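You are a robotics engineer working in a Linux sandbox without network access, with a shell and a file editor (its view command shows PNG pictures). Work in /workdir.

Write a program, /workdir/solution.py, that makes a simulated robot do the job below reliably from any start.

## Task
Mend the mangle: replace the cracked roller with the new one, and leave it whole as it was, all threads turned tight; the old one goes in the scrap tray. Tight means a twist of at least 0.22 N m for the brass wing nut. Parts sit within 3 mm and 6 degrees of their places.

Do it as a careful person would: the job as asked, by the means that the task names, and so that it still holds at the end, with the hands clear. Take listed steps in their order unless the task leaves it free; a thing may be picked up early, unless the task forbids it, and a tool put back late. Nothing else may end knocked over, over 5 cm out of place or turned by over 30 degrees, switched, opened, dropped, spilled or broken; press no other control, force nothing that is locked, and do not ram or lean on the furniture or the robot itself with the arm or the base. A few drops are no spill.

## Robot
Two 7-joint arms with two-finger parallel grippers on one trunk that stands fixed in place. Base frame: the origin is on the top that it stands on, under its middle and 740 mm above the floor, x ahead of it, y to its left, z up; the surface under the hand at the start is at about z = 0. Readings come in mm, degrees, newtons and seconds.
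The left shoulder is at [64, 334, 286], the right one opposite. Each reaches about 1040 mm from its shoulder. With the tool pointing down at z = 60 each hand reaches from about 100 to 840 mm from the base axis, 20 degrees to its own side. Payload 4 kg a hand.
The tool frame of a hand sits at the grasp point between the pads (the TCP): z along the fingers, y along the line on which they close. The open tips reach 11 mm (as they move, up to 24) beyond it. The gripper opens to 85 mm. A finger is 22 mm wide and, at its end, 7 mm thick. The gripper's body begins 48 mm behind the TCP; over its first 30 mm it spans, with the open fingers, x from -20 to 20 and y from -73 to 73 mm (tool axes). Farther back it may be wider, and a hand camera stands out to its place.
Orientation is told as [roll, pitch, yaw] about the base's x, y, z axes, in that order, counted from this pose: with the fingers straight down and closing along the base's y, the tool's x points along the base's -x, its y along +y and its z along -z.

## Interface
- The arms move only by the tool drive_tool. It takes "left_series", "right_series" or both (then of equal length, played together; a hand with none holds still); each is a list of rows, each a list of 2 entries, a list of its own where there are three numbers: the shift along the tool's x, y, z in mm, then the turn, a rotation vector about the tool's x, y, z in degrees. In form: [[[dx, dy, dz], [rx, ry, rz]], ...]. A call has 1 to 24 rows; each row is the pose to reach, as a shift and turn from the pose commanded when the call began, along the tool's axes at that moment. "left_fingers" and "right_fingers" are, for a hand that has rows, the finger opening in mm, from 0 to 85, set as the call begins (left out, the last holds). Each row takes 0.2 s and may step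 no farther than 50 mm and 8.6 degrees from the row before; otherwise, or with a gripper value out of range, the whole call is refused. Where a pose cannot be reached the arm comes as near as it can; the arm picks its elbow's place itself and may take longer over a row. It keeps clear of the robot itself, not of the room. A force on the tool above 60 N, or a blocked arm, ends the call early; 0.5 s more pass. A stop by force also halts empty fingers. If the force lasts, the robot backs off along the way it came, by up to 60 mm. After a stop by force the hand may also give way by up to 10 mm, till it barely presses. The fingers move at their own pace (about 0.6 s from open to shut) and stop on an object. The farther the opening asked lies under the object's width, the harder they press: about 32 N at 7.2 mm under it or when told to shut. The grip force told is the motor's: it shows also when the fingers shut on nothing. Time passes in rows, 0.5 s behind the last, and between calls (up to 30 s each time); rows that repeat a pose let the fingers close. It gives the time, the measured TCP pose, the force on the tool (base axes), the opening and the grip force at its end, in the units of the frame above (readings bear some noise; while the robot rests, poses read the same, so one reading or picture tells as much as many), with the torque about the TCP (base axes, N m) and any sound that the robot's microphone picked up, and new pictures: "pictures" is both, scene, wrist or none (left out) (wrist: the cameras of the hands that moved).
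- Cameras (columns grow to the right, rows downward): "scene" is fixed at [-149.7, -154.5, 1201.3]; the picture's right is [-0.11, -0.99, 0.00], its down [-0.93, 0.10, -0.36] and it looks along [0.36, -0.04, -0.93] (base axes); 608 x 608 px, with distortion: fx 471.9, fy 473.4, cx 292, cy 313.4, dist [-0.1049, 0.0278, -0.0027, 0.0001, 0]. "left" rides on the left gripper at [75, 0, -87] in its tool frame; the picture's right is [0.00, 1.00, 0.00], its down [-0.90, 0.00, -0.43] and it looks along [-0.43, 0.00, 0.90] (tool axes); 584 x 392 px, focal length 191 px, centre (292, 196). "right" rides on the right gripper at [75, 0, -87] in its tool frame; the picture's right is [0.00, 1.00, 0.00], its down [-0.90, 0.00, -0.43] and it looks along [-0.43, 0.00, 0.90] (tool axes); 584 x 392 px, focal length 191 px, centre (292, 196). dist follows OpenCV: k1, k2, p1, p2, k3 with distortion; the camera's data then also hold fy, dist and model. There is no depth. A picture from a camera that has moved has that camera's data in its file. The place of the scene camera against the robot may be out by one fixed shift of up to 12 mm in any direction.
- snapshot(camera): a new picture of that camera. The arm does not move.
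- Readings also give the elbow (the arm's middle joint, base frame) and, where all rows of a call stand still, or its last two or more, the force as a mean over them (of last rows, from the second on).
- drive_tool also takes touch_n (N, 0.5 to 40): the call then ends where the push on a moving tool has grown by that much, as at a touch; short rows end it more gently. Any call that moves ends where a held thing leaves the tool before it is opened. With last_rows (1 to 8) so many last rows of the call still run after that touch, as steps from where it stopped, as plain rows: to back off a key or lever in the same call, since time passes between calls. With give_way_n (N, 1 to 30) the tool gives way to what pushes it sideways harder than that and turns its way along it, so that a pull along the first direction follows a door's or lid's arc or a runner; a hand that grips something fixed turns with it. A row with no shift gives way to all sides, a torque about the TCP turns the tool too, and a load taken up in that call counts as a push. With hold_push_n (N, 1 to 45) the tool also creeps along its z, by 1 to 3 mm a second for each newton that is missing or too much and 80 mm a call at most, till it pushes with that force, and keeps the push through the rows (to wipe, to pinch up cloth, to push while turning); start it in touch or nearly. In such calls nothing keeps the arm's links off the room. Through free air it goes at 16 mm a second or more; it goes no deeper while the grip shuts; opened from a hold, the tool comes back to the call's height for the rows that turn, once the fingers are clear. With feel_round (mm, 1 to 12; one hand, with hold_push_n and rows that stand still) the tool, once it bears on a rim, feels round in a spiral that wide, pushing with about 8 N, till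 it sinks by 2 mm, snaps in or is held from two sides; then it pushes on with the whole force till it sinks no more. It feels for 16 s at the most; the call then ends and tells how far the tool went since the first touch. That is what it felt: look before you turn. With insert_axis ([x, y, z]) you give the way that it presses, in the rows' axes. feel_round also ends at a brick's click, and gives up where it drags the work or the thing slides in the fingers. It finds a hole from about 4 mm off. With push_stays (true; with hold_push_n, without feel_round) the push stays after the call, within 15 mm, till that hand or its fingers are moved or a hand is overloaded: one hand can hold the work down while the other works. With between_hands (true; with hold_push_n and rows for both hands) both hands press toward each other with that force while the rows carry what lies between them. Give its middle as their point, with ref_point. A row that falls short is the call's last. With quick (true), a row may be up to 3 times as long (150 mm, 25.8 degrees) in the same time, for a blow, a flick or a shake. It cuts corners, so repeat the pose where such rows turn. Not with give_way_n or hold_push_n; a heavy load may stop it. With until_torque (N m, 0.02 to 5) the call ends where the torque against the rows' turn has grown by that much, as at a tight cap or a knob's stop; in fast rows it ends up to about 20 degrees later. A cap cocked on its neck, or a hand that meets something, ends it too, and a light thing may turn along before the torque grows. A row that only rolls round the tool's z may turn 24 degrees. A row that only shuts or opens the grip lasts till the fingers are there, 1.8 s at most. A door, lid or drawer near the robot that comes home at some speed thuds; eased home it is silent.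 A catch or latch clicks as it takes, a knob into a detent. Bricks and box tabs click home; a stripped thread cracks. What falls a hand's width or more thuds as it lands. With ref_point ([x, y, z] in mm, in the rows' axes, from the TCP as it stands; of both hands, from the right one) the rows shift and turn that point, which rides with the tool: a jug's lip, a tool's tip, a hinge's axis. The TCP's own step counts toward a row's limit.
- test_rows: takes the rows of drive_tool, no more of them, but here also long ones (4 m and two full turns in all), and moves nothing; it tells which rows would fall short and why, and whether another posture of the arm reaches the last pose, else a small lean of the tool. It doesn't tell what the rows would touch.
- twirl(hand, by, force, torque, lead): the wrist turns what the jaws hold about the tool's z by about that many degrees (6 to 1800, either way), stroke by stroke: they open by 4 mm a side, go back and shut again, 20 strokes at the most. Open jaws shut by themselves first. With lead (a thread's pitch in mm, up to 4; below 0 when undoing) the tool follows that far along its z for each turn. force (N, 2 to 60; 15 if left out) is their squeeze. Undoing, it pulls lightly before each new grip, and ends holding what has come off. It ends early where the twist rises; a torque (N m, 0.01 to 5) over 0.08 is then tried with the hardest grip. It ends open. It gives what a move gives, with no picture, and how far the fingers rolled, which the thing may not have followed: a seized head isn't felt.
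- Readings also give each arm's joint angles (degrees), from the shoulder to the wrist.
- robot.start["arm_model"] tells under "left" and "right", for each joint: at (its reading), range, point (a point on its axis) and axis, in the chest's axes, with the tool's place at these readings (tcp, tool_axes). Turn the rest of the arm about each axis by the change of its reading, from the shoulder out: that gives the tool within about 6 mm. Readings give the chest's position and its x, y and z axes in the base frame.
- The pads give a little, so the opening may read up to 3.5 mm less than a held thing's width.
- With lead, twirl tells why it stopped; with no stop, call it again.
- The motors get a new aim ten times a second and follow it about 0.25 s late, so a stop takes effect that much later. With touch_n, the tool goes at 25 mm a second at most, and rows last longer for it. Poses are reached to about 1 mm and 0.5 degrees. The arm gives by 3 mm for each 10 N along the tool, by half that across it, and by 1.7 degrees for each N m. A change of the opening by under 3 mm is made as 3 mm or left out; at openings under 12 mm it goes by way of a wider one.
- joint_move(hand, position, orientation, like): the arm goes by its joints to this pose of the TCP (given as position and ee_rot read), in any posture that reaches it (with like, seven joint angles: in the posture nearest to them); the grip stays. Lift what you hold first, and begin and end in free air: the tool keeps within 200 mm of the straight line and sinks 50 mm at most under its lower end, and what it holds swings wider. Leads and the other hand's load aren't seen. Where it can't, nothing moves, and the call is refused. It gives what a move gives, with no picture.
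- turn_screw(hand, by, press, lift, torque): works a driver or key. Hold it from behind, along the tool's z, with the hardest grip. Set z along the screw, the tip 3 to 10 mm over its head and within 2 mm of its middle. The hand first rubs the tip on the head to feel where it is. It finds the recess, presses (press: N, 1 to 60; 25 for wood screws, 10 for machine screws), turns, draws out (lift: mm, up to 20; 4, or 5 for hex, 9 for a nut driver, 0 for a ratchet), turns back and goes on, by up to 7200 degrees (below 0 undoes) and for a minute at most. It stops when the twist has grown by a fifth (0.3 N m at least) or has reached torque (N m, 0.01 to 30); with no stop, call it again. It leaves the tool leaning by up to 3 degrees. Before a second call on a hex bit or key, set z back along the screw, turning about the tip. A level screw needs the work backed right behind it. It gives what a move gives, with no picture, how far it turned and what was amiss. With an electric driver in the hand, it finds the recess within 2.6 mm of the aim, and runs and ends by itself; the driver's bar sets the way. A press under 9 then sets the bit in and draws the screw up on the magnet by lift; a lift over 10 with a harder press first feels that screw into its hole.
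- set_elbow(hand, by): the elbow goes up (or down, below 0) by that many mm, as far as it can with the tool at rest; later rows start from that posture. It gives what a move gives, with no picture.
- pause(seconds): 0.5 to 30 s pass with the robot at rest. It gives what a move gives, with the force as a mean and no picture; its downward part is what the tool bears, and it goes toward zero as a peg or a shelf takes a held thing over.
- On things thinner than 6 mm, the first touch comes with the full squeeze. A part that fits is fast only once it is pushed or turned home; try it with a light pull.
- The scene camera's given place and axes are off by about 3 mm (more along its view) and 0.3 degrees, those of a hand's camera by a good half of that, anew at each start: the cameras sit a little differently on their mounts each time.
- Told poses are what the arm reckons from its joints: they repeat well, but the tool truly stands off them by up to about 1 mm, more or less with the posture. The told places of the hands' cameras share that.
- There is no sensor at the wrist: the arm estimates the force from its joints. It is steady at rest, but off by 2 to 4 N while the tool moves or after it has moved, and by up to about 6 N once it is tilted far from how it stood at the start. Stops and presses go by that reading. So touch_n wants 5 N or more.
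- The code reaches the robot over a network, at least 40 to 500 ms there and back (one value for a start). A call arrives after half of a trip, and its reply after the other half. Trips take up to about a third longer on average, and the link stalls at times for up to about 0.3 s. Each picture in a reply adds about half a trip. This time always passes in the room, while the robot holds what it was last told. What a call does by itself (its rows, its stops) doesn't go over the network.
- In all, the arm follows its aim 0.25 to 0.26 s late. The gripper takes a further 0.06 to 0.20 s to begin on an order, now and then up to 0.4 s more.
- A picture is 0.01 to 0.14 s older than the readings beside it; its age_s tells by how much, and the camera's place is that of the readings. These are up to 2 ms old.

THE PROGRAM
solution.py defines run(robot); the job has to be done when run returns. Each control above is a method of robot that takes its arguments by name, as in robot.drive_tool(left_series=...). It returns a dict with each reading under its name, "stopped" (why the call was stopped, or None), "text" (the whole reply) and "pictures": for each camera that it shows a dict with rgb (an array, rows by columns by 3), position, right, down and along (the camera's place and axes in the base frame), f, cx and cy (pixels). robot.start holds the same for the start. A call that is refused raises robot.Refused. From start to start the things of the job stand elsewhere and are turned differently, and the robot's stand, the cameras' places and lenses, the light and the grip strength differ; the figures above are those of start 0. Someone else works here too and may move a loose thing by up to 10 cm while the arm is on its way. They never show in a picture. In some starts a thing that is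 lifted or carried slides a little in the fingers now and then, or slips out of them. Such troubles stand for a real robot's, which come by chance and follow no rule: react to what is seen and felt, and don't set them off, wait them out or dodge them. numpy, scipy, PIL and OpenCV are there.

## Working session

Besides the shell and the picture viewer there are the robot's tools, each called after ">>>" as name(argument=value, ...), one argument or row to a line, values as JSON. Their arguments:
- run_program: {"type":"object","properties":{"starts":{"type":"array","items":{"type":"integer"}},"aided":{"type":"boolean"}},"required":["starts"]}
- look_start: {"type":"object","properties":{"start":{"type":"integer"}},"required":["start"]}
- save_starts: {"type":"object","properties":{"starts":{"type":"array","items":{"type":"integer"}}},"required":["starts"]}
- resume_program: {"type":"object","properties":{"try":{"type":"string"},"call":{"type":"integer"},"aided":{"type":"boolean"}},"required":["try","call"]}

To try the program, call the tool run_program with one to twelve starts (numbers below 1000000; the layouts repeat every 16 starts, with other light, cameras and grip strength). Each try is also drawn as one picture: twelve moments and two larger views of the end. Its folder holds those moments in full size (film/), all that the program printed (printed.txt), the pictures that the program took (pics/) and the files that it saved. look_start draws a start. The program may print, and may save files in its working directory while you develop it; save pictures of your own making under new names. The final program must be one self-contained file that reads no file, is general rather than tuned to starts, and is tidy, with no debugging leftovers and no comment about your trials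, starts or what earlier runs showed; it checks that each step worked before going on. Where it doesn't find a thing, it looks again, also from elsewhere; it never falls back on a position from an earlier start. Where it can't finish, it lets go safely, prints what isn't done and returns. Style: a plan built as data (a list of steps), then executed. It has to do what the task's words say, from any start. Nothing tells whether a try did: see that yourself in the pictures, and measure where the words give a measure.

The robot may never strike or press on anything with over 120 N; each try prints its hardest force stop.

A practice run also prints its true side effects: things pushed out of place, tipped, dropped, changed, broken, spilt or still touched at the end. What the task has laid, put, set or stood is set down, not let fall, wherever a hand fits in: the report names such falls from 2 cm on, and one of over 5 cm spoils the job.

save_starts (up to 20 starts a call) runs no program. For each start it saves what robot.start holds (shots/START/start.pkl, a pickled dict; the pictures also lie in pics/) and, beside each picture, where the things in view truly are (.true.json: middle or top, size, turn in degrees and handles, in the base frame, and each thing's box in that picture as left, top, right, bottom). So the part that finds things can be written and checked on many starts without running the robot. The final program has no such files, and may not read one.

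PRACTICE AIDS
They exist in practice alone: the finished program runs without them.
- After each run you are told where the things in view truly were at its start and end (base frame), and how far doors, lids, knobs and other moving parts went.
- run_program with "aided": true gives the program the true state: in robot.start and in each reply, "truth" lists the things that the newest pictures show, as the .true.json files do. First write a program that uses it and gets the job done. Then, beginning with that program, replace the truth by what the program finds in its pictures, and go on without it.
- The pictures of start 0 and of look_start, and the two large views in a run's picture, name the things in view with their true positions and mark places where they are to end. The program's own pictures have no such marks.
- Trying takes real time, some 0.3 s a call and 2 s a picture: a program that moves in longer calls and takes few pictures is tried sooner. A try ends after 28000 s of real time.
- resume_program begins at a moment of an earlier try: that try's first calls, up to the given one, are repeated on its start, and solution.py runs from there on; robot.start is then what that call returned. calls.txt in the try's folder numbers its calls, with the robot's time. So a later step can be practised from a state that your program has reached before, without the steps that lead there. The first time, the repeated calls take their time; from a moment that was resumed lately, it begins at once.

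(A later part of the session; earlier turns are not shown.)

```bash
cd /workdir && ls && wc -l src/* dev/* && cat src/a_geometry.py src/b_models.py
```

```text
dev
pics
runs
shots
solution.py
src
start0
     214 src/a_geometry.py
      76 src/b_models.py
     229 src/c_vision.py
     137 src/d_things.py
     202 src/e_arm.py
     173 src/f_scene.py
     242 src/g_grips.py
     339 src/h_job.py
     785 dev/a.png
    4745 dev/b.png
     112 dev/base.py
       4 dev/build.py
      23 dev/e1.py
      26 dev/e2.py
      15 dev/e3.py
      19 dev/e4.py
      15 dev/e5.py
      16 dev/e6.py
      20 dev/e7.py
       4 dev/ed.py
      10 dev/elb.py
       3 dev/ev.sh
      31 dev/hook.py
      51 dev/lib.py
      42 dev/mock.py
      22 dev/mont.py
     195 dev/p0.png
     192 dev/p7.png
      35 dev/q.py
    7122 dev/scenes0.png
    7282 dev/scenes1.png
    7534 dev/scenes2.png
    7859 dev/scenes3.png
      63 dev/spy.py
      60 dev/t_ba.py
      17 dev/t_edge.py
      10 dev/t_fit.py
      28 dev/t_fit2.py
      30 dev/t_hand.py
      18 dev/t_hold.py
      22 dev/t_id.py
      16 dev/t_leaf.py
      15 dev/t_mask.py
      13 dev/t_nut.py
      37 dev/t_plan.py
      25 dev/t_q.py
      12 dev/t_scene.py
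      18 dev/t_search.py
      13 dev/truths.py
      21 dev/x1.py
   38192 total
"""Mend the mangle: take it apart, exchange the cracked roller and build it up again.

Every part is a small solid model. Its pose is found by fitting the model's edges to the hand
cameras' pictures, and each grip is chosen by testing the hand's model against everything known.
Lengths are in mm, angles in degrees, and poses are 4 x 4 matrices in the base frame.
"""
import contextlib
import functools
import itertools
from collections import namedtuple
from dataclasses import dataclass, field, replace

import cv2
import numpy as np
from scipy import ndimage
from scipy.spatial import ConvexHull
from scipy.spatial.transform import Rotation

cv2.setNumThreads(1)

# ---------------------------------------------------------------- poses

X, Y, Z = np.eye(3)
HERE = np.eye(4)


def shift(*offset):
    pose = np.eye(4)
    pose[:3, 3] = np.ravel(offset)
    return pose


def turn(axis, degrees=1.0):
    pose = np.eye(4)
    pose[:3, :3] = cv2.Rodrigues(np.radians(degrees) * np.asarray(axis, float))[0]
    return pose


def turned_in_place(pose, rotation):
    return shift(pose[:3, 3]) @ rotation @ shift(-pose[:3, 3]) @ pose


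def from_axes(y_axis, z_axis, origin):
    pose = shift(origin)
    pose[:3, :3] = np.column_stack([np.cross(y_axis, z_axis), y_axis, z_axis])
    return pose


def inverse(pose):
    return np.linalg.inv(pose)


def apply(pose, points):
    return np.asarray(points) @ pose[:3, :3].T + pose[:3, 3]


def norm(vectors):
    return np.linalg.norm(vectors, axis=-1)


def unit(vectors):
    return vectors / np.maximum(norm(vectors), 1e-9)[..., None]


def angle(a, b):
    return np.degrees(np.arccos(np.clip(unit(a) @ unit(b), -1, 1)))


def swing(a, b):
    """The rotation vector of the shortest turn from one direction to another."""
    axis = np.cross(a, b)
    if norm(axis) < 1e-6:
        axis = np.cross(a, X if abs(a[0]) < 0.9 else Y)
    return unit(axis) * angle(a, b)


def heading(vector):
    return np.degrees(np.arctan2(vector[1], vector[0]))


def wrap(degrees):
    return (degrees + 180) % 360 - 180


def rotation_vector(pose):
    return Rotation.from_matrix(pose[:3, :3]).as_rotvec(degrees=True)


def apart(a, b):
    """The distance and the angle between two poses."""
    return norm(a[:3, 3] - b[:3, 3]), norm(rotation_vector(inverse(a) @ b))


def ramp(values, zero, one):
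    return np.clip((values - zero) / (one - zero), 0, 1)


def grid(*ranges):
    return np.stack(np.meshgrid(*ranges, indexing="ij"), -1)


# ---------------------------------------------------------------- solid models

def box(xs, ys, zs):
    return np.array(list(itertools.product(xs, ys, zs)), float)


def circle(centre, axis, radius, sides):
    spokes = np.linspace(0, 2 * np.pi, sides, endpoint=False)
    flat = radius * np.column_stack([np.cos(spokes), np.sin(spokes), 0 * spokes])
    return apply(shift(centre) @ turn(swing(Z, np.asarray(axis, float))), flat)


def rod(start, end, radius, sides=24):
    axis = np.subtract(end, start)
    return np.vstack([circle(start, axis, radius, sides), circle(end, axis, radius, sides)])


def rim(centre, normal, radius):
    """The mouth of a hole, as a line drawn on a face."""
    points = circle(centre, normal, radius * 1.01, 20)
    return np.vstack([points, points[:1]]), normal


class Shape:
    """A union of convex solids, each given by its corners, with lines drawn on its faces."""

    def __init__(self, solids, lines=(), spacing=8.0):
        self.hulls = [ConvexHull(corners) for corners in solids]
        self.lines, self.spacing = lines, spacing
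        self.corners = np.vstack(solids)
        self.core = np.vstack([share * solid + (1 - share) * solid.mean(0) for solid in solids for share in (0.55, 0.75)])
        self.planes = [np.unique(hull.equations.round(5) + 0.0, axis=0) for hull in self.hulls]
        self.lows = np.array([corners.min(0) for corners in solids])
        self.highs = np.array([corners.max(0) for corners in solids])
        self.centre = (self.corners.min(0) + self.corners.max(0)) / 2
        self.radius = norm(self.corners - self.centre).max()

    def edges(self):
        """Points on the edges: place, direction, and the normals of the two faces that meet there."""
        pieces = [(a, b, normal, normal) for line, normal in self.lines for a, b in zip(line, line[1:])]
        for hull in self.hulls:
            for face, neighbours in enumerate(hull.neighbors):
                for opposite, other in enumerate(neighbours):
                    normals = hull.equations[[face, other], :3]
                    if other > face and normals[0] @ normals[1] < 0.9999:
                        pieces.append((*hull.points[np.delete(hull.simplices[face], opposite)], *normals))
        samples = []
        for a, b, first, second in pieces:
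            along = np.subtract(b, a, dtype=float)
            count = max(1, round(norm(along) / self.spacing))
            samples += [(a + along * (i + 0.5) / count, unit(along), first, second) for i in range(count)]
        samples = np.array(samples)
        outside = samples[:, 0] + 0.3 * unit(samples[:, 2] + samples[:, 3])
        return samples[self.distance(outside) > 0].transpose(1, 0, 2)

    def skin(self):
        """Points spread over the whole surface, the corners among them."""
        spread = []
        for hull in self.hulls:
            for a, b, c in hull.points[hull.simplices]:
                steps = np.linspace(0, 1, int(max(norm(b - a), norm(c - a)) / self.spacing) + 2)
                weights = grid(steps, steps).reshape(-1, 2)
                spread.append(a + weights[weights.sum(1) < 1.001] @ [b - a, c - a])
        spread = np.vstack(spread)
        _, thinned = np.unique(np.floor(spread / self.spacing), axis=0, return_index=True)
        return np.vstack([self.corners, spread[thinned]])

    def distance(self, points, far=30.0):
        """How far points lie outside the shape (negative inside), counted up to `far`."""
        least = np.full(len(points), far)
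        for planes, low, high in zip(self.planes, self.lows, self.highs):
            near = np.flatnonzero(((points > low - far) & (points < high + far)).all(1))
            if len(near):
                least[near] = np.minimum(least[near], (points[near] @ planes[:, :3].T + planes[:, 3]).max(1))
        return least

    def first_hit(self, eye, rays):
        """How far each unit ray from the eye runs before it meets the shape."""
        first = np.full(len(rays), np.inf)
        middles = (self.lows + self.highs) / 2 - eye
        beyond = norm(middles) ** 2 - norm(self.highs - self.lows) ** 2 / 4
        aimed = (rays @ middles.T > np.sqrt(np.maximum(beyond, 0))) | (beyond < 0)
        for solid in np.flatnonzero(aimed.any(0)):
            which, planes = np.flatnonzero(aimed[:, solid]), self.planes[solid]
            slope = rays[which] @ planes[:, :3].T + 1e-12
            run = -(planes[:, :3] @ eye + planes[:, 3]) / slope
            enter, leave = np.where(slope < 0, run, 0).max(1), np.where(slope > 0, run, np.inf).min(1)
            first[which] = np.minimum(first[which], np.where(enter < leave, enter, np.inf))
        return first


Body = namedtuple("Body", "shape pose colour", defaults=[None])


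def distance(bodies, points, far=30.0):
    least = np.full(len(points), far)
    middle = points.mean(0)
    spread = norm(points - middle).max() + far
    for shape, pose, _ in bodies:
        if norm(apply(pose, shape.centre) - middle) < spread + shape.radius:
            least = np.minimum(least, shape.distance(apply(inverse(pose), points), far))
    return least


def first_hit(bodies, eye, rays):
    first = np.full(len(rays), np.inf)
    for shape, pose, _ in bodies:
        first = np.minimum(first, shape.first_hit((eye - pose[:3, 3]) @ pose[:3, :3], rays @ pose[:3, :3]))
    return first


# ---------------------------------------------------------------- the robot's body

FINGERS_DOWN = np.diag([-1.0, 1.0, -1.0, 1.0])
CAMERA_IN_TOOL = np.array([75.0, 0.0, -87.4])
UPPER_ARM, FOREARM, WRIST_TO_TCP = 421.0, 314.0, 309.0
PAD_LENGTH = 37.5

OPEN_PADS = Shape([side * np.vstack([box([10.9], (43.7, 49.1), (-26, 11)), box([-10.9], (42.6, 49.1), (-26, 11))])
                   for side in ([1, 1, 1], [1, -1, 1])], spacing=1.5)
ARM_BASE = Shape([rod((0, 0, 0), (0, 0, 235), 48, 12), rod((0, 0, 235), (0, 0, 335), 66, 12)])
ARM_ROOM = Shape([rod((0, 0, 0), (0, 0, 520), 50, 12)])
ARM_LINKS = [Shape([rod((0, 0, -45), (0, 0, length + 45), 58, 8)]) for length in (UPPER_ARM, FOREARM)]
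MAST = Shape([rod((0, 0, 0), (0, 0, 75), 48, 12), box((-130, 65), (-34, 34), (70, 130)),
              rod((-25, 0, 128), (-171, 0, 727), 32, 8), rod((-171, 0, 727), (-171, 0, 900), 34, 8),
              box((-200, -75), (-70, 70), (800, 950))])


def fingertip(opening):
    """How far the fingertips reach beyond the TCP."""
    return np.interp(opening, [0, 16, 32, 45, 60, 72, 85], [24.1, 24.1, 23.1, 21.5, 18.6, 15.3, 10.7])


@functools.cache
def hand(opening):
    """The gripper with its camera and the wrist, in the tool frame."""
    tip, gap = fingertip(opening), opening / 2
    knee, knee_z = np.interp(opening, [0, 56], [63, 69]), np.interp(opening, [0, 85], [-64, -88])
    solids = [np.vstack([box((-19, 19), (-30, 30), [-48]), box((-36, 36), (-36, 36), (-80, -135))]),
              rod((0, 0, -135), (0, 0, -265), 46, 12), rod((0, 0, -265), (0, 0, -WRIST_TO_TCP - 45), 60, 12),
              box((40, 82), (-46, 46), (-175, -140)), box((62, 100), (-16, 16), (-125, -95))]
    for side in ([1, 1, 1], [1, -1, 1]):
        joint = box((-14, 14), (gap + 2, gap + 32), [tip - 50])
        solids += [side * box((-11, 11), (gap, gap + 7), (tip - PAD_LENGTH, tip)),
                   side * box((-8, 8), (gap + 7, gap + 13), (tip - 40, tip - 8)),
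                   side * np.vstack([joint, box((-13, 13), (gap + 2, gap + 15), [tip - 37])]),
                   side * np.vstack([joint, box((-19, 19), (8, knee), (knee_z - 7, knee_z))])]
    return Shape(solids, spacing=9.0)


# ---------------------------------------------------------------- the mangle

STUD_X, STUD_TOP = 141.0, 206.0
ROLLER_Z, BLOCK_Z, SPRING_Z, BAR_Z, NUT_Z = 125.5, 126.0, 163.0, 186.0, 194.0
THREAD_START, PITCH = 201.6, 1.25

FRAME = Shape([box((-165, 165), (-60, 60), (0, 6)), box((105, 155), (-30, 30), (6, 126)),
               box((-155, -105), (-30, 30), (6, 126))], spacing=5.0)
CROSS_BEAM = Shape([box((-105, 105), (-19, 19), (6, 40))])
LOWER_ROLLER = Shape([rod((-100, 0, 80), (100, 0, 80), 22.5, 36)], spacing=5.0)
CRANK = Shape([rod((-155, 0, 80), (-180, 0, 80), 22, 12), box((-182, -165), (-12, 12), (12, 80)),
               rod((-180, 0, 25), (-246, 0, 25), 13, 12)])
STUD = Shape([np.vstack([rod((0, 0, BLOCK_Z), (0, 0, STUD_TOP - 2), 4), circle((0, 0, STUD_TOP), Z, 3, 24)])],
             spacing=3.0)

WING = [(7, 1.5), (12, 3), (19, 9.5), (20.5, 15), (19.5, 19), (16, 21), (12.5, 19), (6.5, 10.5)]
NUT = Shape([rod((0, 0, 0), (0, 0, 10.5), 8)]
            + [np.array([(side * x, y, z) for x, z in WING for y in (-1.9, 1.9)]) for side in (1, -1)],
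            [rim((0, 0, 10.5), Z, 4.2), rim((0, 0, 0), -Z, 4.2)], spacing=2.0)
SPRING = Shape([rod((0, 0, -15), (0, 0, 15), 10.5)],
               [rim((0, 0, 15), Z, 5.5), rim((0, 0, -15), -Z, 5.5)], spacing=2.5)
BLOCK = Shape([box((-35, 13.6), (-16, 16), (0, 22))],
              [rim((0, 0, 22), Z, 5.5), rim((0, 0, 0), -Z, 5.5),
               ([(-35, -8, 0), (-35, -8, 7), (-35, 8, 7), (-35, 8, 0)], -X),
               ([(-35, -8, 0), (-14, -8, 0), (-14, 8, 0), (-35, 8, 0)], -Z)], spacing=3.0)
BAR = Shape([box((-160, 160), (-17, 17), (-8, 8))],
            [rim((x, 0, 8 * up), up * Z, 5.5) for x in (STUD_X, -STUD_X) for up in (1, -1)], spacing=4.0)
ROLLER = Shape([rod((-100.5, 0, 0), (100.5, 0, 0), 22.5, 36), rod((-124, 0, 0), (124, 0, 0), 6)], spacing=4.0)
TRAY = Shape([box((-150, 150), (-50, 50), (0, 4))]
             + [box((-150, 150), (side * 47, side * 50), (0, 28)) for side in (1, -1)]
             + [box((side * 147, side * 150), (-50, 50), (0, 28)) for side in (1, -1)])
ROLLER_REST = Shape([box((-75, 75), (-70, 70), (0, 5))])
PAGE = shift(0, 0, 6) @ turn(X, 60) @ shift(0, 148.5, 0)
LEAFLET = Shape([apply(PAGE, box((-210, 210), (-148.5, 148.5), (-2, 0)))], spacing=12.0)
LEAFLET_STAND = Shape([np.vstack([apply(PAGE, box((-218, 218), (-156, 156), [8])), box((-218, 218), [200], (0, 10))])])
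```

```bash
cd /workdir && cat src/c_vision.py src/d_things.py
```

```text
# ---------------------------------------------------------------- pictures

class View:
    """One picture, its camera, and the parts of the robot that may hide things in it."""

    def __init__(self, picture, robot_bodies, eye):
        self.rgb = np.asarray(picture["rgb"], np.uint8)
        self.axes = np.array([picture["right"], picture["down"], picture["along"]], float)
        self.eye = np.asarray(eye, float)
        self.focal = np.array([picture["f"], picture.get("fy") or picture["f"]], float)
        self.middle = np.array([picture["cx"], picture["cy"]], float) - 0.5
        self.distortion = picture.get("dist")
        self.robot_bodies = robot_bodies
        self.masks = {}

    def project(self, points):
        """The pixels of points, and which of them lie in the picture."""
        local = (points - self.eye) @ self.axes.T
        flat = local[..., :2] / np.maximum(local[..., 2:], 1.0)
        inside = local[..., 2] > 10
        if self.distortion is not None:
            k1, k2, p1, p2, k3 = self.distortion
            r2 = (flat ** 2).sum(-1, keepdims=True)
            inside &= r2[..., 0] < 1.3
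            flat = (flat * (1 + r2 * (k1 + r2 * (k2 + r2 * k3))) + [p2, p1] * (r2 + 2 * flat ** 2)
                    + [p1, p2] * (2 * flat.prod(-1, keepdims=True)))
        pixels = flat * self.focal + self.middle
        size = np.array(self.rgb.shape[1::-1])
        return pixels, inside & ((pixels > 2) & (pixels < size - 3)).all(-1)

    def sees(self, points, bodies):
        """Which points lie in the picture and are hidden neither by the bodies nor by the robot."""
        rays = points - self.eye
        return self.project(points)[1] & (first_hit(bodies + self.robot_bodies, self.eye, unit(rays)) > norm(rays))

    def smooth(self):
        return cv2.GaussianBlur(self.rgb.astype(np.float32), (0, 0), 0.6)

    def tones(self):
        """The logarithm of the colours, counted from the grey of the bench."""
        tones = np.log(self.smooth + 14)
        greys = tones[:len(tones) * 2 // 3:4, ::4].reshape(-1, 3)
        greys = greys[np.argsort(np.ptp(greys, axis=1) + 3 * (greys[:, 1] < 4.1))[:len(greys) // 2]]
        paler = greys[np.ptp(greys, axis=1) < np.ptp(greys[0]) + 0.35]
        return tones - np.median(paler, axis=0)

    def mask(self, colour):
        """For each pixel, how much it looks like that colour: 0 is not at all, 1 is plainly."""
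        if colour not in self.masks:
            self.masks[colour] = COLOURS[colour](*cv2.split(self.tones)).astype(np.float32)
        return self.masks[colour]

    def shows(self, colour, points):
        return sample(self.mask(colour), self.project(points)[0])

    def glares(self, points):
        return sample(self.smooth, self.project(points)[0])[:, 1] > 250


def plain(tone):
    return ramp(cv2.morphologyEx(cv2.blur(tone, (3, 3)), cv2.MORPH_GRADIENT, np.ones((5, 5), np.uint8)), 0.22, 0.14)


def printed(tone):
    """Where pale paper bears many fine dark marks."""
    paper = cv2.morphologyEx(tone, cv2.MORPH_CLOSE, np.ones((11, 11), np.uint8))
    ink = ramp(paper - tone, 0.08, 0.2) * ramp(paper, -0.05, 0.1)
    return ramp(cv2.blur(ink, (21, 21)), 0.06, 0.22)


COLOURS = {
    "yellow": lambda r, g, b: ramp(g - b, 0.15, 0.4) * ramp(r - g, -0.1, 0.02) * ramp(r - g, 0.75, 0.6),
    "green": lambda r, g, b: ramp(g - r, 0.12, 0.35) * ramp(g - b, 0.0, 0.15),
    "red": lambda r, g, b: ramp(r - g, 0.35, 0.6) * ramp((g - b) - 0.3 * (r - g), 0.12, 0.02),
    "black": lambda r, g, b: ramp(np.maximum(r, g), -0.3, -0.7) * ramp(g - r, 0.3, 0.15) * ramp(r - b, 0.45, 0.25),
    "white": lambda r, g, b: 2.5 * np.maximum((r + g + b) / 3 + 0.2, 0) * ramp(abs(r - b), 0.35, 0.22),
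    "printed": lambda r, g, b: printed(b),
    "gaudy": lambda r, g, b: ramp(abs(r - g) + abs(g - b), 0.25, 0.4),
    "bench": lambda r, g, b: ramp(abs(r - g) + abs(g - b), 0.25, 0.15) * ramp(abs(r + 0.2), 0.8, 0.65) * plain(g),
}


def sample(image, pixels):
    flat = pixels.reshape(-1, 1, 2).astype(np.float32)
    values = [cv2.remap(image, flat[i:i + 30000], None, cv2.INTER_LINEAR, borderMode=cv2.BORDER_REPLICATE)
              for i in range(0, len(flat), 30000)]
    return np.concatenate(values or [[]]).reshape(pixels.shape[:-1] + image.shape[2:])


# ---------------------------------------------------------------- fitting a model to pictures

Fit = namedtuple("Fit", "pose support")
ACROSS, UNTURNED, SLIDING, LEVEL, FREE = [0, 1], [0, 1, 2], [0, 1, 5], [0, 1, 2, 5], [0, 1, 2, 3, 4, 5]
BETWEEN_PADS = [0, 2, 4]


def visible_edges(view, bodies, others):
    """The bodies' edge points in sight: place, pixel, outward direction there, and whether on the outline."""
    found = []
    for shape, pose, _ in bodies:
        points, along, first, second = shape.edges @ pose[:3, :3].T
        points = points + pose[:3, 3]
        to_eye = unit(view.eye - points)
        facing = np.array([(first * to_eye).sum(1), (second * to_eye).sum(1)])
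        bend = (first * second).sum(1)
        outline = (facing.min(0) <= 0) & (facing.max(0) > 0)
        crease = (facing.min(0) > 0.12) & ((bend < 0.75) | (bend > 0.9999))
        found.append(np.column_stack([points, along, unit(first + second), outline])[outline | crease])
    found = np.vstack(found)
    found = found[view.sees(found[:, :3] + 0.4 * found[:, 6:9], bodies + others)]
    points, along, outward = found[:, :3], found[:, 3:6], found[:, 6:9]
    pixels, ahead, outside = view.project(np.stack([points, points + along, points + outward]))[0]
    normals = unit((ahead - pixels)[:, ::-1] * [1, -1])
    normals *= np.where(((outside - pixels) * normals).sum(1) < 0, -1, 1)[:, None]
    return points, pixels, normals, found[:, 9] > 0


def contrast(change):
    """The size of a change of colour, in which hue counts for more than brightness."""
    brightness = change.mean(-1)
    return np.hypot(brightness, 1.5 * norm(change - brightness[..., None]))


def edge_peaks(view, pixels, normals, outline, colour, reach):
    """The four clearest edges on the line across each model edge: their offsets and strengths."""
    steps = np.arange(-reach - 2, reach + 2.01, 0.5)
    line = pixels[:, None] + steps[:, None] * normals[:, None]
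    colours, tones = sample(view.smooth, line), sample(view.tones, line)
    slope = contrast(colours[:, 4:-2] - colours[:, 2:-4])
    before, here, after = slope[:, :-2], slope[:, 1:-1], slope[:, 2:]
    offsets = steps[4:-4] + 0.25 * (after - before) / np.maximum(2 * here - before - after, 1e-6)
    jump = contrast(tones[:, 6:-2] - tones[:, 2:-6]) ** 2
    strength = np.where((here > before) & (here >= after), jump / (jump + 0.15 ** 2), 0)
    if colour:
        mask = sample(view.mask(colour), line)
        strength *= np.where(outline[:, None], 0.6 + 0.4 * np.clip(3 * (mask[:, :-8] - mask[:, 8:]), -1, 1), 0.8)
    best = np.argsort(-strength, axis=1)[:, :4]
    return np.take_along_axis(offsets, best, 1).clip(-99, 99), np.take_along_axis(strength, best, 1)


def fit(bodies, pose, views, others, free, doubt, axes=HERE):
    """Move bodies, given in the frame `pose`, till their edges lie on those in the pictures.

    `free` lists which of the three shifts and three turns along `axes` may change, and `doubt` is
    about how many mm the pose may be out. Support is the share of the edges that were found.
    """
    size = max(norm(apply(body.pose, body.shape.centre)) + body.shape.radius for body in bodies)
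    colour = bodies[0].colour if len(bodies) == 1 else None
    basis = np.kron(np.diag([1, 1.5 / size]), axes[:3, :3])[:, free]
    moved, support = np.zeros(len(free)), 0.0
    for blur in (doubt, doubt / 2, doubt / 5, 0):
        placed = [Body(body.shape, pose @ body.pose) for body in bodies]
        rows = []
        for view in views:
            points, pixels, normals, outline = visible_edges(view, placed, others)
            if len(points) < 8:
                continue
            pull = ((view.project(points + np.eye(3)[:, None] * 0.1)[0] - pixels) * normals).sum(2).T / 0.1
            width = np.clip(0.7 * blur * norm(pull), 0.7, 14)
            peaks = edge_peaks(view, pixels, normals, outline, colour, np.ceil(2 * width.max() + 1))
            slopes = np.hstack([pull, np.cross(points - pose[:3, 3], pull)])
            rows.append((slopes @ basis, width, *peaks))
        if not rows:
            return Fit(pose, 0.0)
        slopes, width, offsets, strength = map(np.concatenate, zip(*rows))
        step = np.zeros(len(free))
        for narrowing in (1, 1, 0.8, 0.65, 0.5, 0.5):
            spread = np.maximum(width * narrowing, 0.7)[:, None]
            match = strength * np.exp(-0.5 * ((offsets - (slopes @ step)[:, None]) / spread) ** 2)
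            weights = match * strength / (match.sum(1, keepdims=True) + 0.3) / spread ** 2
            caution = 3 / doubt ** 2
            step = np.linalg.solve(slopes.T * weights.sum(1) @ slopes + caution * np.eye(len(free)),
                                   slopes.T @ (weights * offsets).sum(1) - caution * moved)
        moved += step
        motion = basis @ step
        pose = shift(motion[:3]) @ turned_in_place(pose, turn(np.degrees(motion[3:])))
        support = match.max(1).sum() / (len(match) + 10)
    return Fit(pose, support)


# ---------------------------------------------------------------- searching pictures

def outline_probes(half_length, half_width, margin, height):
    """Pairs of points round a rectangle: one that lies inside a thing's outline, and one outside it."""
    pairs = []
    for u, v in itertools.product(np.linspace(-1, 1, 3 + half_length // 35), (-1, 0, 1)):
        if v or abs(u) == 1:
            inside = np.array([u * half_length, v * half_width, height])
            pairs.append([inside, inside + margin * np.array([int(u), v, 0])])
    return np.array(pairs)


def search(probes, colour, views, others, middle, reach, cell, yaws, count):
    """The level poses near `middle` where the probes best show that colour inside and not outside."""
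    border = int(norm(probes[..., :2]).max() / cell) + 1
    spans = [np.arange(-int(half / cell) - border, int(half / cell) + border + 1) * cell for half in reach]
    plane = grid(*spans, [0.0])[:, :, 0] + middle
    alike = [body for body in others if body.colour == colour]
    layers = {}
    for height in np.unique(probes[..., 2]):
        points, layer = (plane + height * Z).reshape(-1, 3), []
        for view in views:
            weight = np.zeros(len(points))
            shown = np.flatnonzero(view.project(points)[1])
            rays = points[shown] - view.eye
            counts = view.sees(points[shown], others) & np.isinf(first_hit(alike, view.eye, unit(rays)))
            weight[shown] = counts * np.minimum(2 * view.focal[0] / norm(rays), 1.5) * unit(rays)[:, 2] ** 2
            layer.append([view.shows(colour, points), weight])
        layers[height] = np.array(layer, np.float32).transpose(1, 0, 2).reshape(2, len(views), *plane.shape[:2])

    def read(point, yaw):
        row, column = border + np.round(apply(turn(Z, yaw), point)[:2] / cell).astype(int)
        return layers[point[2]][:, :, row:row + len(spans[0]) - 2 * border, column:column + len(spans[1]) - 2 * border]

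    scores = []
    for yaw in yaws:
        agreed, asked = 0.0, 0.15 * len(probes)
        for inside, outside in probes:
            (inner, inner_weight), (outer, outer_weight) = read(inside, yaw), read(outside, yaw)
            weight = np.minimum(inner_weight, outer_weight)
            agreed, asked = agreed + (weight * ramp(inner - outer, 0.1, 0.45)).sum(0), asked + weight.sum(0)
        scores.append(cv2.GaussianBlur(agreed / asked, (0, 0), 0.8))
    best, best_yaw = np.max(scores, 0), np.argmax(scores, 0)
    peaks = sorted(zip(*np.nonzero((best == ndimage.maximum_filter(best, 7)) & (best > 0.2))), key=lambda at: -best[at])
    return [(best[at], shift(plane[border:, border:][at]) @ turn(Z, yaws[best_yaw[at]])) for at in peaks[:count]]


# ---------------------------------------------------------------- the kinds of things

Grip = namedtuple("Grip", "centre axis width depths ahead cost", defaults=[0, 0])
Grip.__doc__ = """Where the pads close on a thing, along which of its axes, and how wide it is there.

The fingertips go between the two `depths` past the centre, and `ahead` of it toward the camera."""


@dataclass(eq=False)
class Kind:
    """What one sort of thing looks like and how it can be handled.

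    `rests` are the ways it can lie, upright first; from the leans in `settling` it drops upright.
    `twins` are the turns that leave it the same, as does any turn about `round_about`.
    """
    shape: Shape
    colour: str
    probes: np.ndarray
    search_yaws: range
    rests: list
    twins: list
    grips: list = field(default_factory=list)
    round_about: np.ndarray = None
    settling: list = field(default_factory=list)

    @property
    def small(self):
        return self.shape.radius < 50

    def lying(self, rotation):
        """The pose, so turned, in which it rests on the ground with its middle over the origin."""
        middle = apply(rotation, self.shape.centre)
        return shift(-middle[0], -middle[1], -apply(rotation, self.shape.corners)[:, 2].min()) @ rotation

    def like(self, pose, other):
        """Of the poses that look the same as this one, the one nearest to the other."""
        pose = max((pose @ twin for twin in self.twins), key=lambda twin: (twin * other)[:3, :3].sum())
        if self.round_about is None:
            return pose
        rotation = turn(swing(other[:3, :3] @ self.round_about, pose[:3, :3] @ self.round_about))
        return shift(pose[:3, 3]) @ rotation @ shift(-other[:3, 3]) @ other

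    def squared(self, pose):
        """The same pose, with a round thing that lies on its side rolled so that its y is level."""
        if self.round_about is None or abs(pose[2, :3] @ self.round_about) > 0.9:
            return pose
        level = unit(np.cross(Z, pose[:3, :3] @ self.round_about))
        return turned_in_place(pose, turn(swing(pose[:3, 1], level if level @ pose[:3, 1] > 0 else -level)))


def spun(axis, step, whole=360):
    return [turn(axis, degrees) for degrees in range(0, whole, step)]


def combined(firsts, seconds):
    return [first @ second for first in firsts for second in seconds]


NUTS = Kind(NUT, "yellow", outline_probes(3, 3, 22, 8), range(1),
            [HERE] + [turn(X, 90) @ turn(Z, sag) for sag in (17, -17)], spun(Z, 180),
            [Grip((0, 0, 5.5), apply(turn(Z, flat), Y), 15, (1, 3.2)) for flat in (22.5, -22.5)]
            + [Grip((0, 0, 15), apply(turn(Z, sag), X), 40, (4, 9), 0, 5) for sag in (17, -17)],
            settling=[turn(X, 20), turn(X, -20)])
SPRINGS = Kind(SPRING, "black", outline_probes(4, 4, 22, 13), range(1),
               [HERE, turn(Y, 90)], combined(spun(X, 180), spun(Z, 30)),
               [Grip((0, 0, 0), side[:3, 1], 21, (0, 5)) for side in spun(Z, 30, 180)], Z)
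BLOCKS = Kind(BLOCK, "yellow", outline_probes(7, 7, 32, 15), range(1),
              spun(X, 90) + [turn(Y, 90), turn(Y, -90)], [HERE],
              [Grip((-9, 0, 11), Y, 32, (1, 6)), Grip((-9, 0, 11), Y, 32, (-2, -0.5), 0, 0.1),
               Grip((-10.7, 0, 11), X, 49, (0, 6), 0, 2), Grip((-11, 0, 11), Z, 22, (0, 6), 0, 2)])
BARS = Kind(BAR, "yellow", outline_probes(145, 6, 28, 12), range(0, 180, 5),
            spun(X, 90, 180), combined(spun(X, 180), spun(Z, 180)),
            [Grip((0, 0, 0), Y, 34, (1, 4.5), ahead, cost) for ahead, cost in ((45, 0), (0, 2), (85, 3))]
            + [Grip((0, 0, 0), Z, 16, (-8, -6))], settling=[turn(X, 50), turn(X, -50)])
NEW_ROLLERS = Kind(ROLLER, "white", outline_probes(85, 10, 28, 25), range(0, 180, 6), [HERE], spun(Z, 180),
                   [Grip((0, 0, 0), apply(turn(X, lean), Y), 45, (5, 10), ahead, abs(ahead - 8) / 20)
                    for lean in (0, 12, -12, 24, -24) for ahead in (8, 25, 42, -8, -25, -42)], X)
OLD_ROLLERS = replace(NEW_ROLLERS, colour="yellow")
TRAYS = Kind(TRAY, "red", outline_probes(135, 35, 35, 14), range(0, 180, 10), [HERE], spun(Z, 180))
RESTS = Kind(ROLLER_REST, "yellow", outline_probes(60, 55, 30, 5), range(0, 180, 10), [HERE], spun(Z, 180))


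@dataclass(eq=False)
class Thing:
    """A loose thing: where it is thought to be, and where it belongs in the mangle's frame."""
    name: str
    kind: Kind
    seat: np.ndarray = None
    pose: np.ndarray = None

    def at(self, pose):
        return Body(self.kind.shape, pose, self.kind.colour)


# ---------------------------------------------------------------- recognising things

Sighting = namedtuple("Sighting", "quality pose")
CONVINCING, PLAIN = 0.33, 0.6


def sight(kind, pose, views, others, free, doubt, axes=HERE):
    """Fit a thing to the pictures; the quality counts both its edges and its colour."""
    fitted = fit([Body(kind.shape, HERE, kind.colour)], pose, views, others, free, doubt, axes)
    core, coloured = apply(fitted.pose, kind.shape.core), []
    for view in views:
        coloured += list(view.shows(kind.colour, core)[view.sees(core, others) & ~view.glares(core)].clip(0, 1))
    return Sighting(fitted.support * ramp((sum(coloured) + 0.5) / (len(coloured) + 1), 0.15, 0.65), fitted.pose)


def best_first(sightings):
    return sorted(sightings, key=lambda sighting: -sighting.quality)


def best_of(sightings):
    return best_first([*sightings, Sighting(0.0, None)])[0]


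def sharpen(kind, pose, views, others):
    """The closest fit from a rough pose; a thing is taken to stand higher, or to lean, only if that is plainly better."""
    best = sight(kind, pose, views, others, SLIDING, 4)
    for free in (LEVEL, FREE) if kind.grips else ():
        freer = sight(kind, sight(kind, best.pose, views, others, free, 7).pose, views, others, free, 3)
        moved = norm(apply(kind.like(freer.pose, best.pose) - best.pose, kind.shape.corners)).max()
        if freer.quality > best.quality + (0.05 if moved > 5 else 0.15):
            best = freer
    core = apply(best.pose, kind.shape.core)
    buried = np.mean(np.minimum(distance([body for body in others if body.shape is not STUD], core), core[:, 2]) < -2)
    return best._replace(quality=best.quality * ramp(buried, 0.6, 0.1))


def recognise(kind, spot, views, others):
    """Try each way in which a thing may lie at a spot; the answer is the likeliest few."""
    rests = combined(spun(Z, 30), kind.rests) if kind.small else kind.rests
    return best_first(sight(kind, spot @ kind.lying(rest), views, others, SLIDING, 8 if kind.small else 10)
                      for rest in rests)[:5]
```

```bash
cd /workdir && cat src/e_arm.py
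```

```text
# ---------------------------------------------------------------- the arms

WIDE_OPEN = 85
TRAVEL_PACE, NEAR_PACE, TOUCH_PACE = 40.0, 5.0, 1.2  # mm for each row


class Setback(Exception):
    """Something did not go as it was meant to, but may at another try."""


class Lost(Exception):
    """A thing cannot be found anywhere."""


def eased(count):
    """Shares of a way, in steps of 1 / count at most, that begin and end gently."""
    speeds = np.ones(int(np.ceil(count)) + (count > 1))
    speeds[[0, -1]] = 0.5
    return np.cumsum(speeds) / speeds.sum()


def between(start, goal, share):
    return shift(share * (goal - start)[:3, 3]) @ start @ turn(rotation_vector(inverse(start) @ goal), share)


def straight(start, goal, pace):
    length, degrees = apart(start, goal)
    return [between(start, goal, share) for share in eased(max(length / pace, degrees / 7, 1))]


def raised(pose, height):
    return shift(0, 0, height) @ pose


class Arm:
    """One arm: its readings, its reach and its plain moves."""

    def __init__(self, rig, side):
        self.rig, self.side = rig, side
        model = rig.readings["arm_model"][side]
        shoulder = np.array([*model["point"][0][:2], model["point"][1][2]])
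        self.shoulder = rig.readings["chest position"] + shoulder @ np.array(rig.readings["chest axes"])
        self.foot, self.outward = shift(*self.shoulder[:2], 0), np.sign(self.shoulder[1])
        self.roll_sign = -np.sign(np.dot(model["axis"][-1], model["tool_axes"][2]))
        self.eye = CAMERA_IN_TOOL
        self.aim, self.parked = self.pose, self.bodies()

    def reading(self, name):
        return np.asarray(self.rig.readings[f"{self.side}_{name}"], float)

    @property
    def pose(self):
        pose = shift(self.reading("position"))
        pose[:3, :3] = Rotation.from_euler("xyz", self.reading("ee_rot"), degrees=True).as_matrix()
        return pose @ FINGERS_DOWN

    @property
    def opening(self):
        return float(self.reading("grip_width"))

    def bodies(self):
        joints = [self.shoulder, self.reading("elbow"), apply(self.pose, -WRIST_TO_TCP * Z)]
        return [Body(link, shift(a) @ turn(swing(Z, b - a))) for link, a, b in zip(ARM_LINKS, joints, joints[1:])
                ] + [Body(hand(round(self.opening)), self.pose)]

    def elbow(self, pose):
        """Where the elbow is for a pose, when it stands upright."""
        wrist = apply(pose, -WRIST_TO_TCP * Z) - self.shoulder
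        span = norm(wrist)
        rise = np.degrees(np.arccos((span ** 2 + UPPER_ARM ** 2 - FOREARM ** 2) / (2 * span * UPPER_ARM)))
        return self.shoulder + UPPER_ARM * apply(turn(unit(np.cross(wrist, Z)), rise), unit(wrist))

    def polar(self, pose):
        """A pose as the wrist's radius and bearing from the shoulder, the TCP's height, roll and lean."""
        wrist = apply(pose, -WRIST_TO_TCP * Z) - self.shoulder
        local = turn(Z, -heading(wrist)) @ pose
        lean = swing(-Z, local[:3, 2])
        return np.array([norm(wrist[:2]), heading(wrist), pose[2, 3], heading((turn(-lean) @ local)[:, 0]), *lean[:2]])

    def from_polar(self, radius, bearing, height, roll=0, lean_x=0, lean_y=0):
        pose = (shift(self.shoulder) @ turn(Z, bearing) @ shift(radius, 0, 0) @ turn([lean_x, lean_y, 0])
                @ turn(Z, roll + 180) @ FINGERS_DOWN @ shift(0, 0, WRIST_TO_TCP))
        return raised(pose, height - pose[2, 3])

    def strain(self, pose, leeway=0):
        """How awkward a pose is for the arm: 0 is easy, and infinite is out of its reach."""
        wrist = apply(pose, -WRIST_TO_TCP * Z)
        radius, bearing, _, roll = self.polar(pose)[:4]
        span = norm(wrist - self.shoulder)
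        if (min(span - 250, 722 - span, radius - 105, 125 - abs(bearing), 155 - abs(roll)) < -leeway
                or angle(wrist - self.elbow(pose), pose[:3, 2]) > 112 + leeway):
            return np.inf
        return ramp(abs(roll), 90, 160) + ramp(span, 600, 722) + 0.5 * ramp(span, 280, 249)

    def arc(self, start, goal, bulge=0):
        """The way between two poses round the shoulder, which keeps the wrist within its range."""
        first, last = self.polar(start), self.polar(goal)
        roll = self.roll_sign * self.reading("joint angles")[-1]
        first[3] = roll + wrap(first[3] - roll) if abs(first[3]) > 150 else first[3]

        def along(share):
            radius, *rest = first + share * (last - first)
            return self.from_polar(radius + bulge * np.sin(np.pi * share), *rest)

        steps = [apart(along(share), along(share + 0.05)) for share in np.arange(0, 1, 0.05)]
        return [along(share) for share in eased(max(*20 * np.max(steps, axis=0) / [TRAVEL_PACE, 8], 1))]

    def drive(self, rows, fingers=None, **options):
        """Drive the rows and keep track of the commanded pose; the answer is why the arm stopped, if it did."""
        options[f"{self.side}_series"] = np.round(rows, 3).tolist()
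        if fingers is not None:
            options[f"{self.side}_fingers"] = float(min(fingers, WIDE_OPEN))
        stopped = self.rig.call("drive_tool", **options)["stopped"]
        unloaded = norm(self.reading("wrist_force")) < 5
        self.aim = between(self.aim @ shift(rows[-1][0]) @ turn(rows[-1][1]), self.pose, 1 if stopped else 0.3 * unloaded)
        return stopped

    def follow(self, poses, **options):
        while poses:
            steps = [inverse(self.aim) @ pose for pose in poses[:24]]
            rows = list(itertools.takewhile(lambda row: norm(row[1]) < 170,
                                            [(step[:3, 3], rotation_vector(step)) for step in steps]))
            if stopped := self.drive(rows, **options):
                return stopped
            length, degrees = apart(self.pose, poses[len(rows) - 1])
            if length > 12 or degrees > 5:
                self.aim = self.pose
                raise Setback("the arm fell short of its aim")
            poses = poses[len(rows):]
        return None

    def run(self, poses, **options):
        if stopped := self.follow(poses, **options):
            raise Setback(stopped)

    def swing_to(self, goal):
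        self.run(self.arc(self.aim, goal))

    def rise(self, height, pace, **options):
        """Go straight up, or down if the height is negative."""
        return self.follow(straight(self.aim, raised(self.aim, height), pace), **options)

    def fingers(self, opening):
        self.drive(np.zeros((1, 2, 3)), opening)

    def feel_round(self):
        """Rub the held part round on what it has met, till it finds its way down."""
        self.drive(np.zeros((3, 2, 3)), hold_push_n=8, feel_round=5, insert_axis=(-self.aim[2, :3]).tolist())
        self.aim = self.pose

    def twist(self, degrees, step, centre, offset, **options):
        """Turn anticlockwise about the upright line through a point, and meanwhile move by an offset."""
        shares = np.linspace(0, 1, int(abs(degrees) / step) + 2)[1:]
        poses = [shift(centre + share * offset) @ turn(Z, share * degrees) @ shift(-centre) @ self.aim for share in shares]
        axis = -Z if step > 8 else self.aim[2, :3]
        return self.drive([((inverse(self.aim) @ pose)[:3, 3], axis * share * degrees)
                           for share, pose in zip(shares, poses)], **options)

    def look(self):
        return View(self.rig.picture(self.side), self.rig.bodies(), apply(self.pose, self.eye))

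    def find_eye(self):
        """Learn how the camera sits on its mount from where it sees the open pads."""
        self.fingers(WIDE_OPEN)
        view = View(self.rig.picture(self.side), [], apply(self.pose, self.eye))
        pads = fit([Body(OPEN_PADS, HERE)], self.pose, [view], [], UNTURNED, 8)
        pads = fit([Body(OPEN_PADS, HERE)], pads.pose, [view], [], UNTURNED, 3)
        if pads.support < CONVINCING:
            raise Setback(f"the {self.side} camera does not show the fingers")
        self.eye = apply(inverse(pads.pose), view.eye)


class Rig:
    """The whole robot, with its latest readings."""

    def __init__(self, robot):
        self.robot, self.readings = robot, dict(robot.start)
        self.arms = [Arm(self, "left"), Arm(self, "right")]
        self.trunk = [Body(MAST, HERE)] + [Body(ARM_BASE, arm.foot) for arm in self.arms]

    def call(self, control, **arguments):
        try:
            reply = getattr(self.robot, control)(**arguments)
        except self.robot.Refused as refusal:
            raise Setback(f"{control} was refused: {refusal}") from refusal
        self.readings.update(reply)
        return reply

    def other(self, arm):
        return self.arms[1 - self.arms.index(arm)]

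    def bodies(self):
        return self.trunk + [link for arm in self.arms for link in arm.bodies()]

    def picture(self, camera):
        return self.call("snapshot", camera=camera)["pictures"][camera]

    def overview(self):
        picture = self.picture("scene")
        return View(picture, self.bodies(), picture["position"])
```

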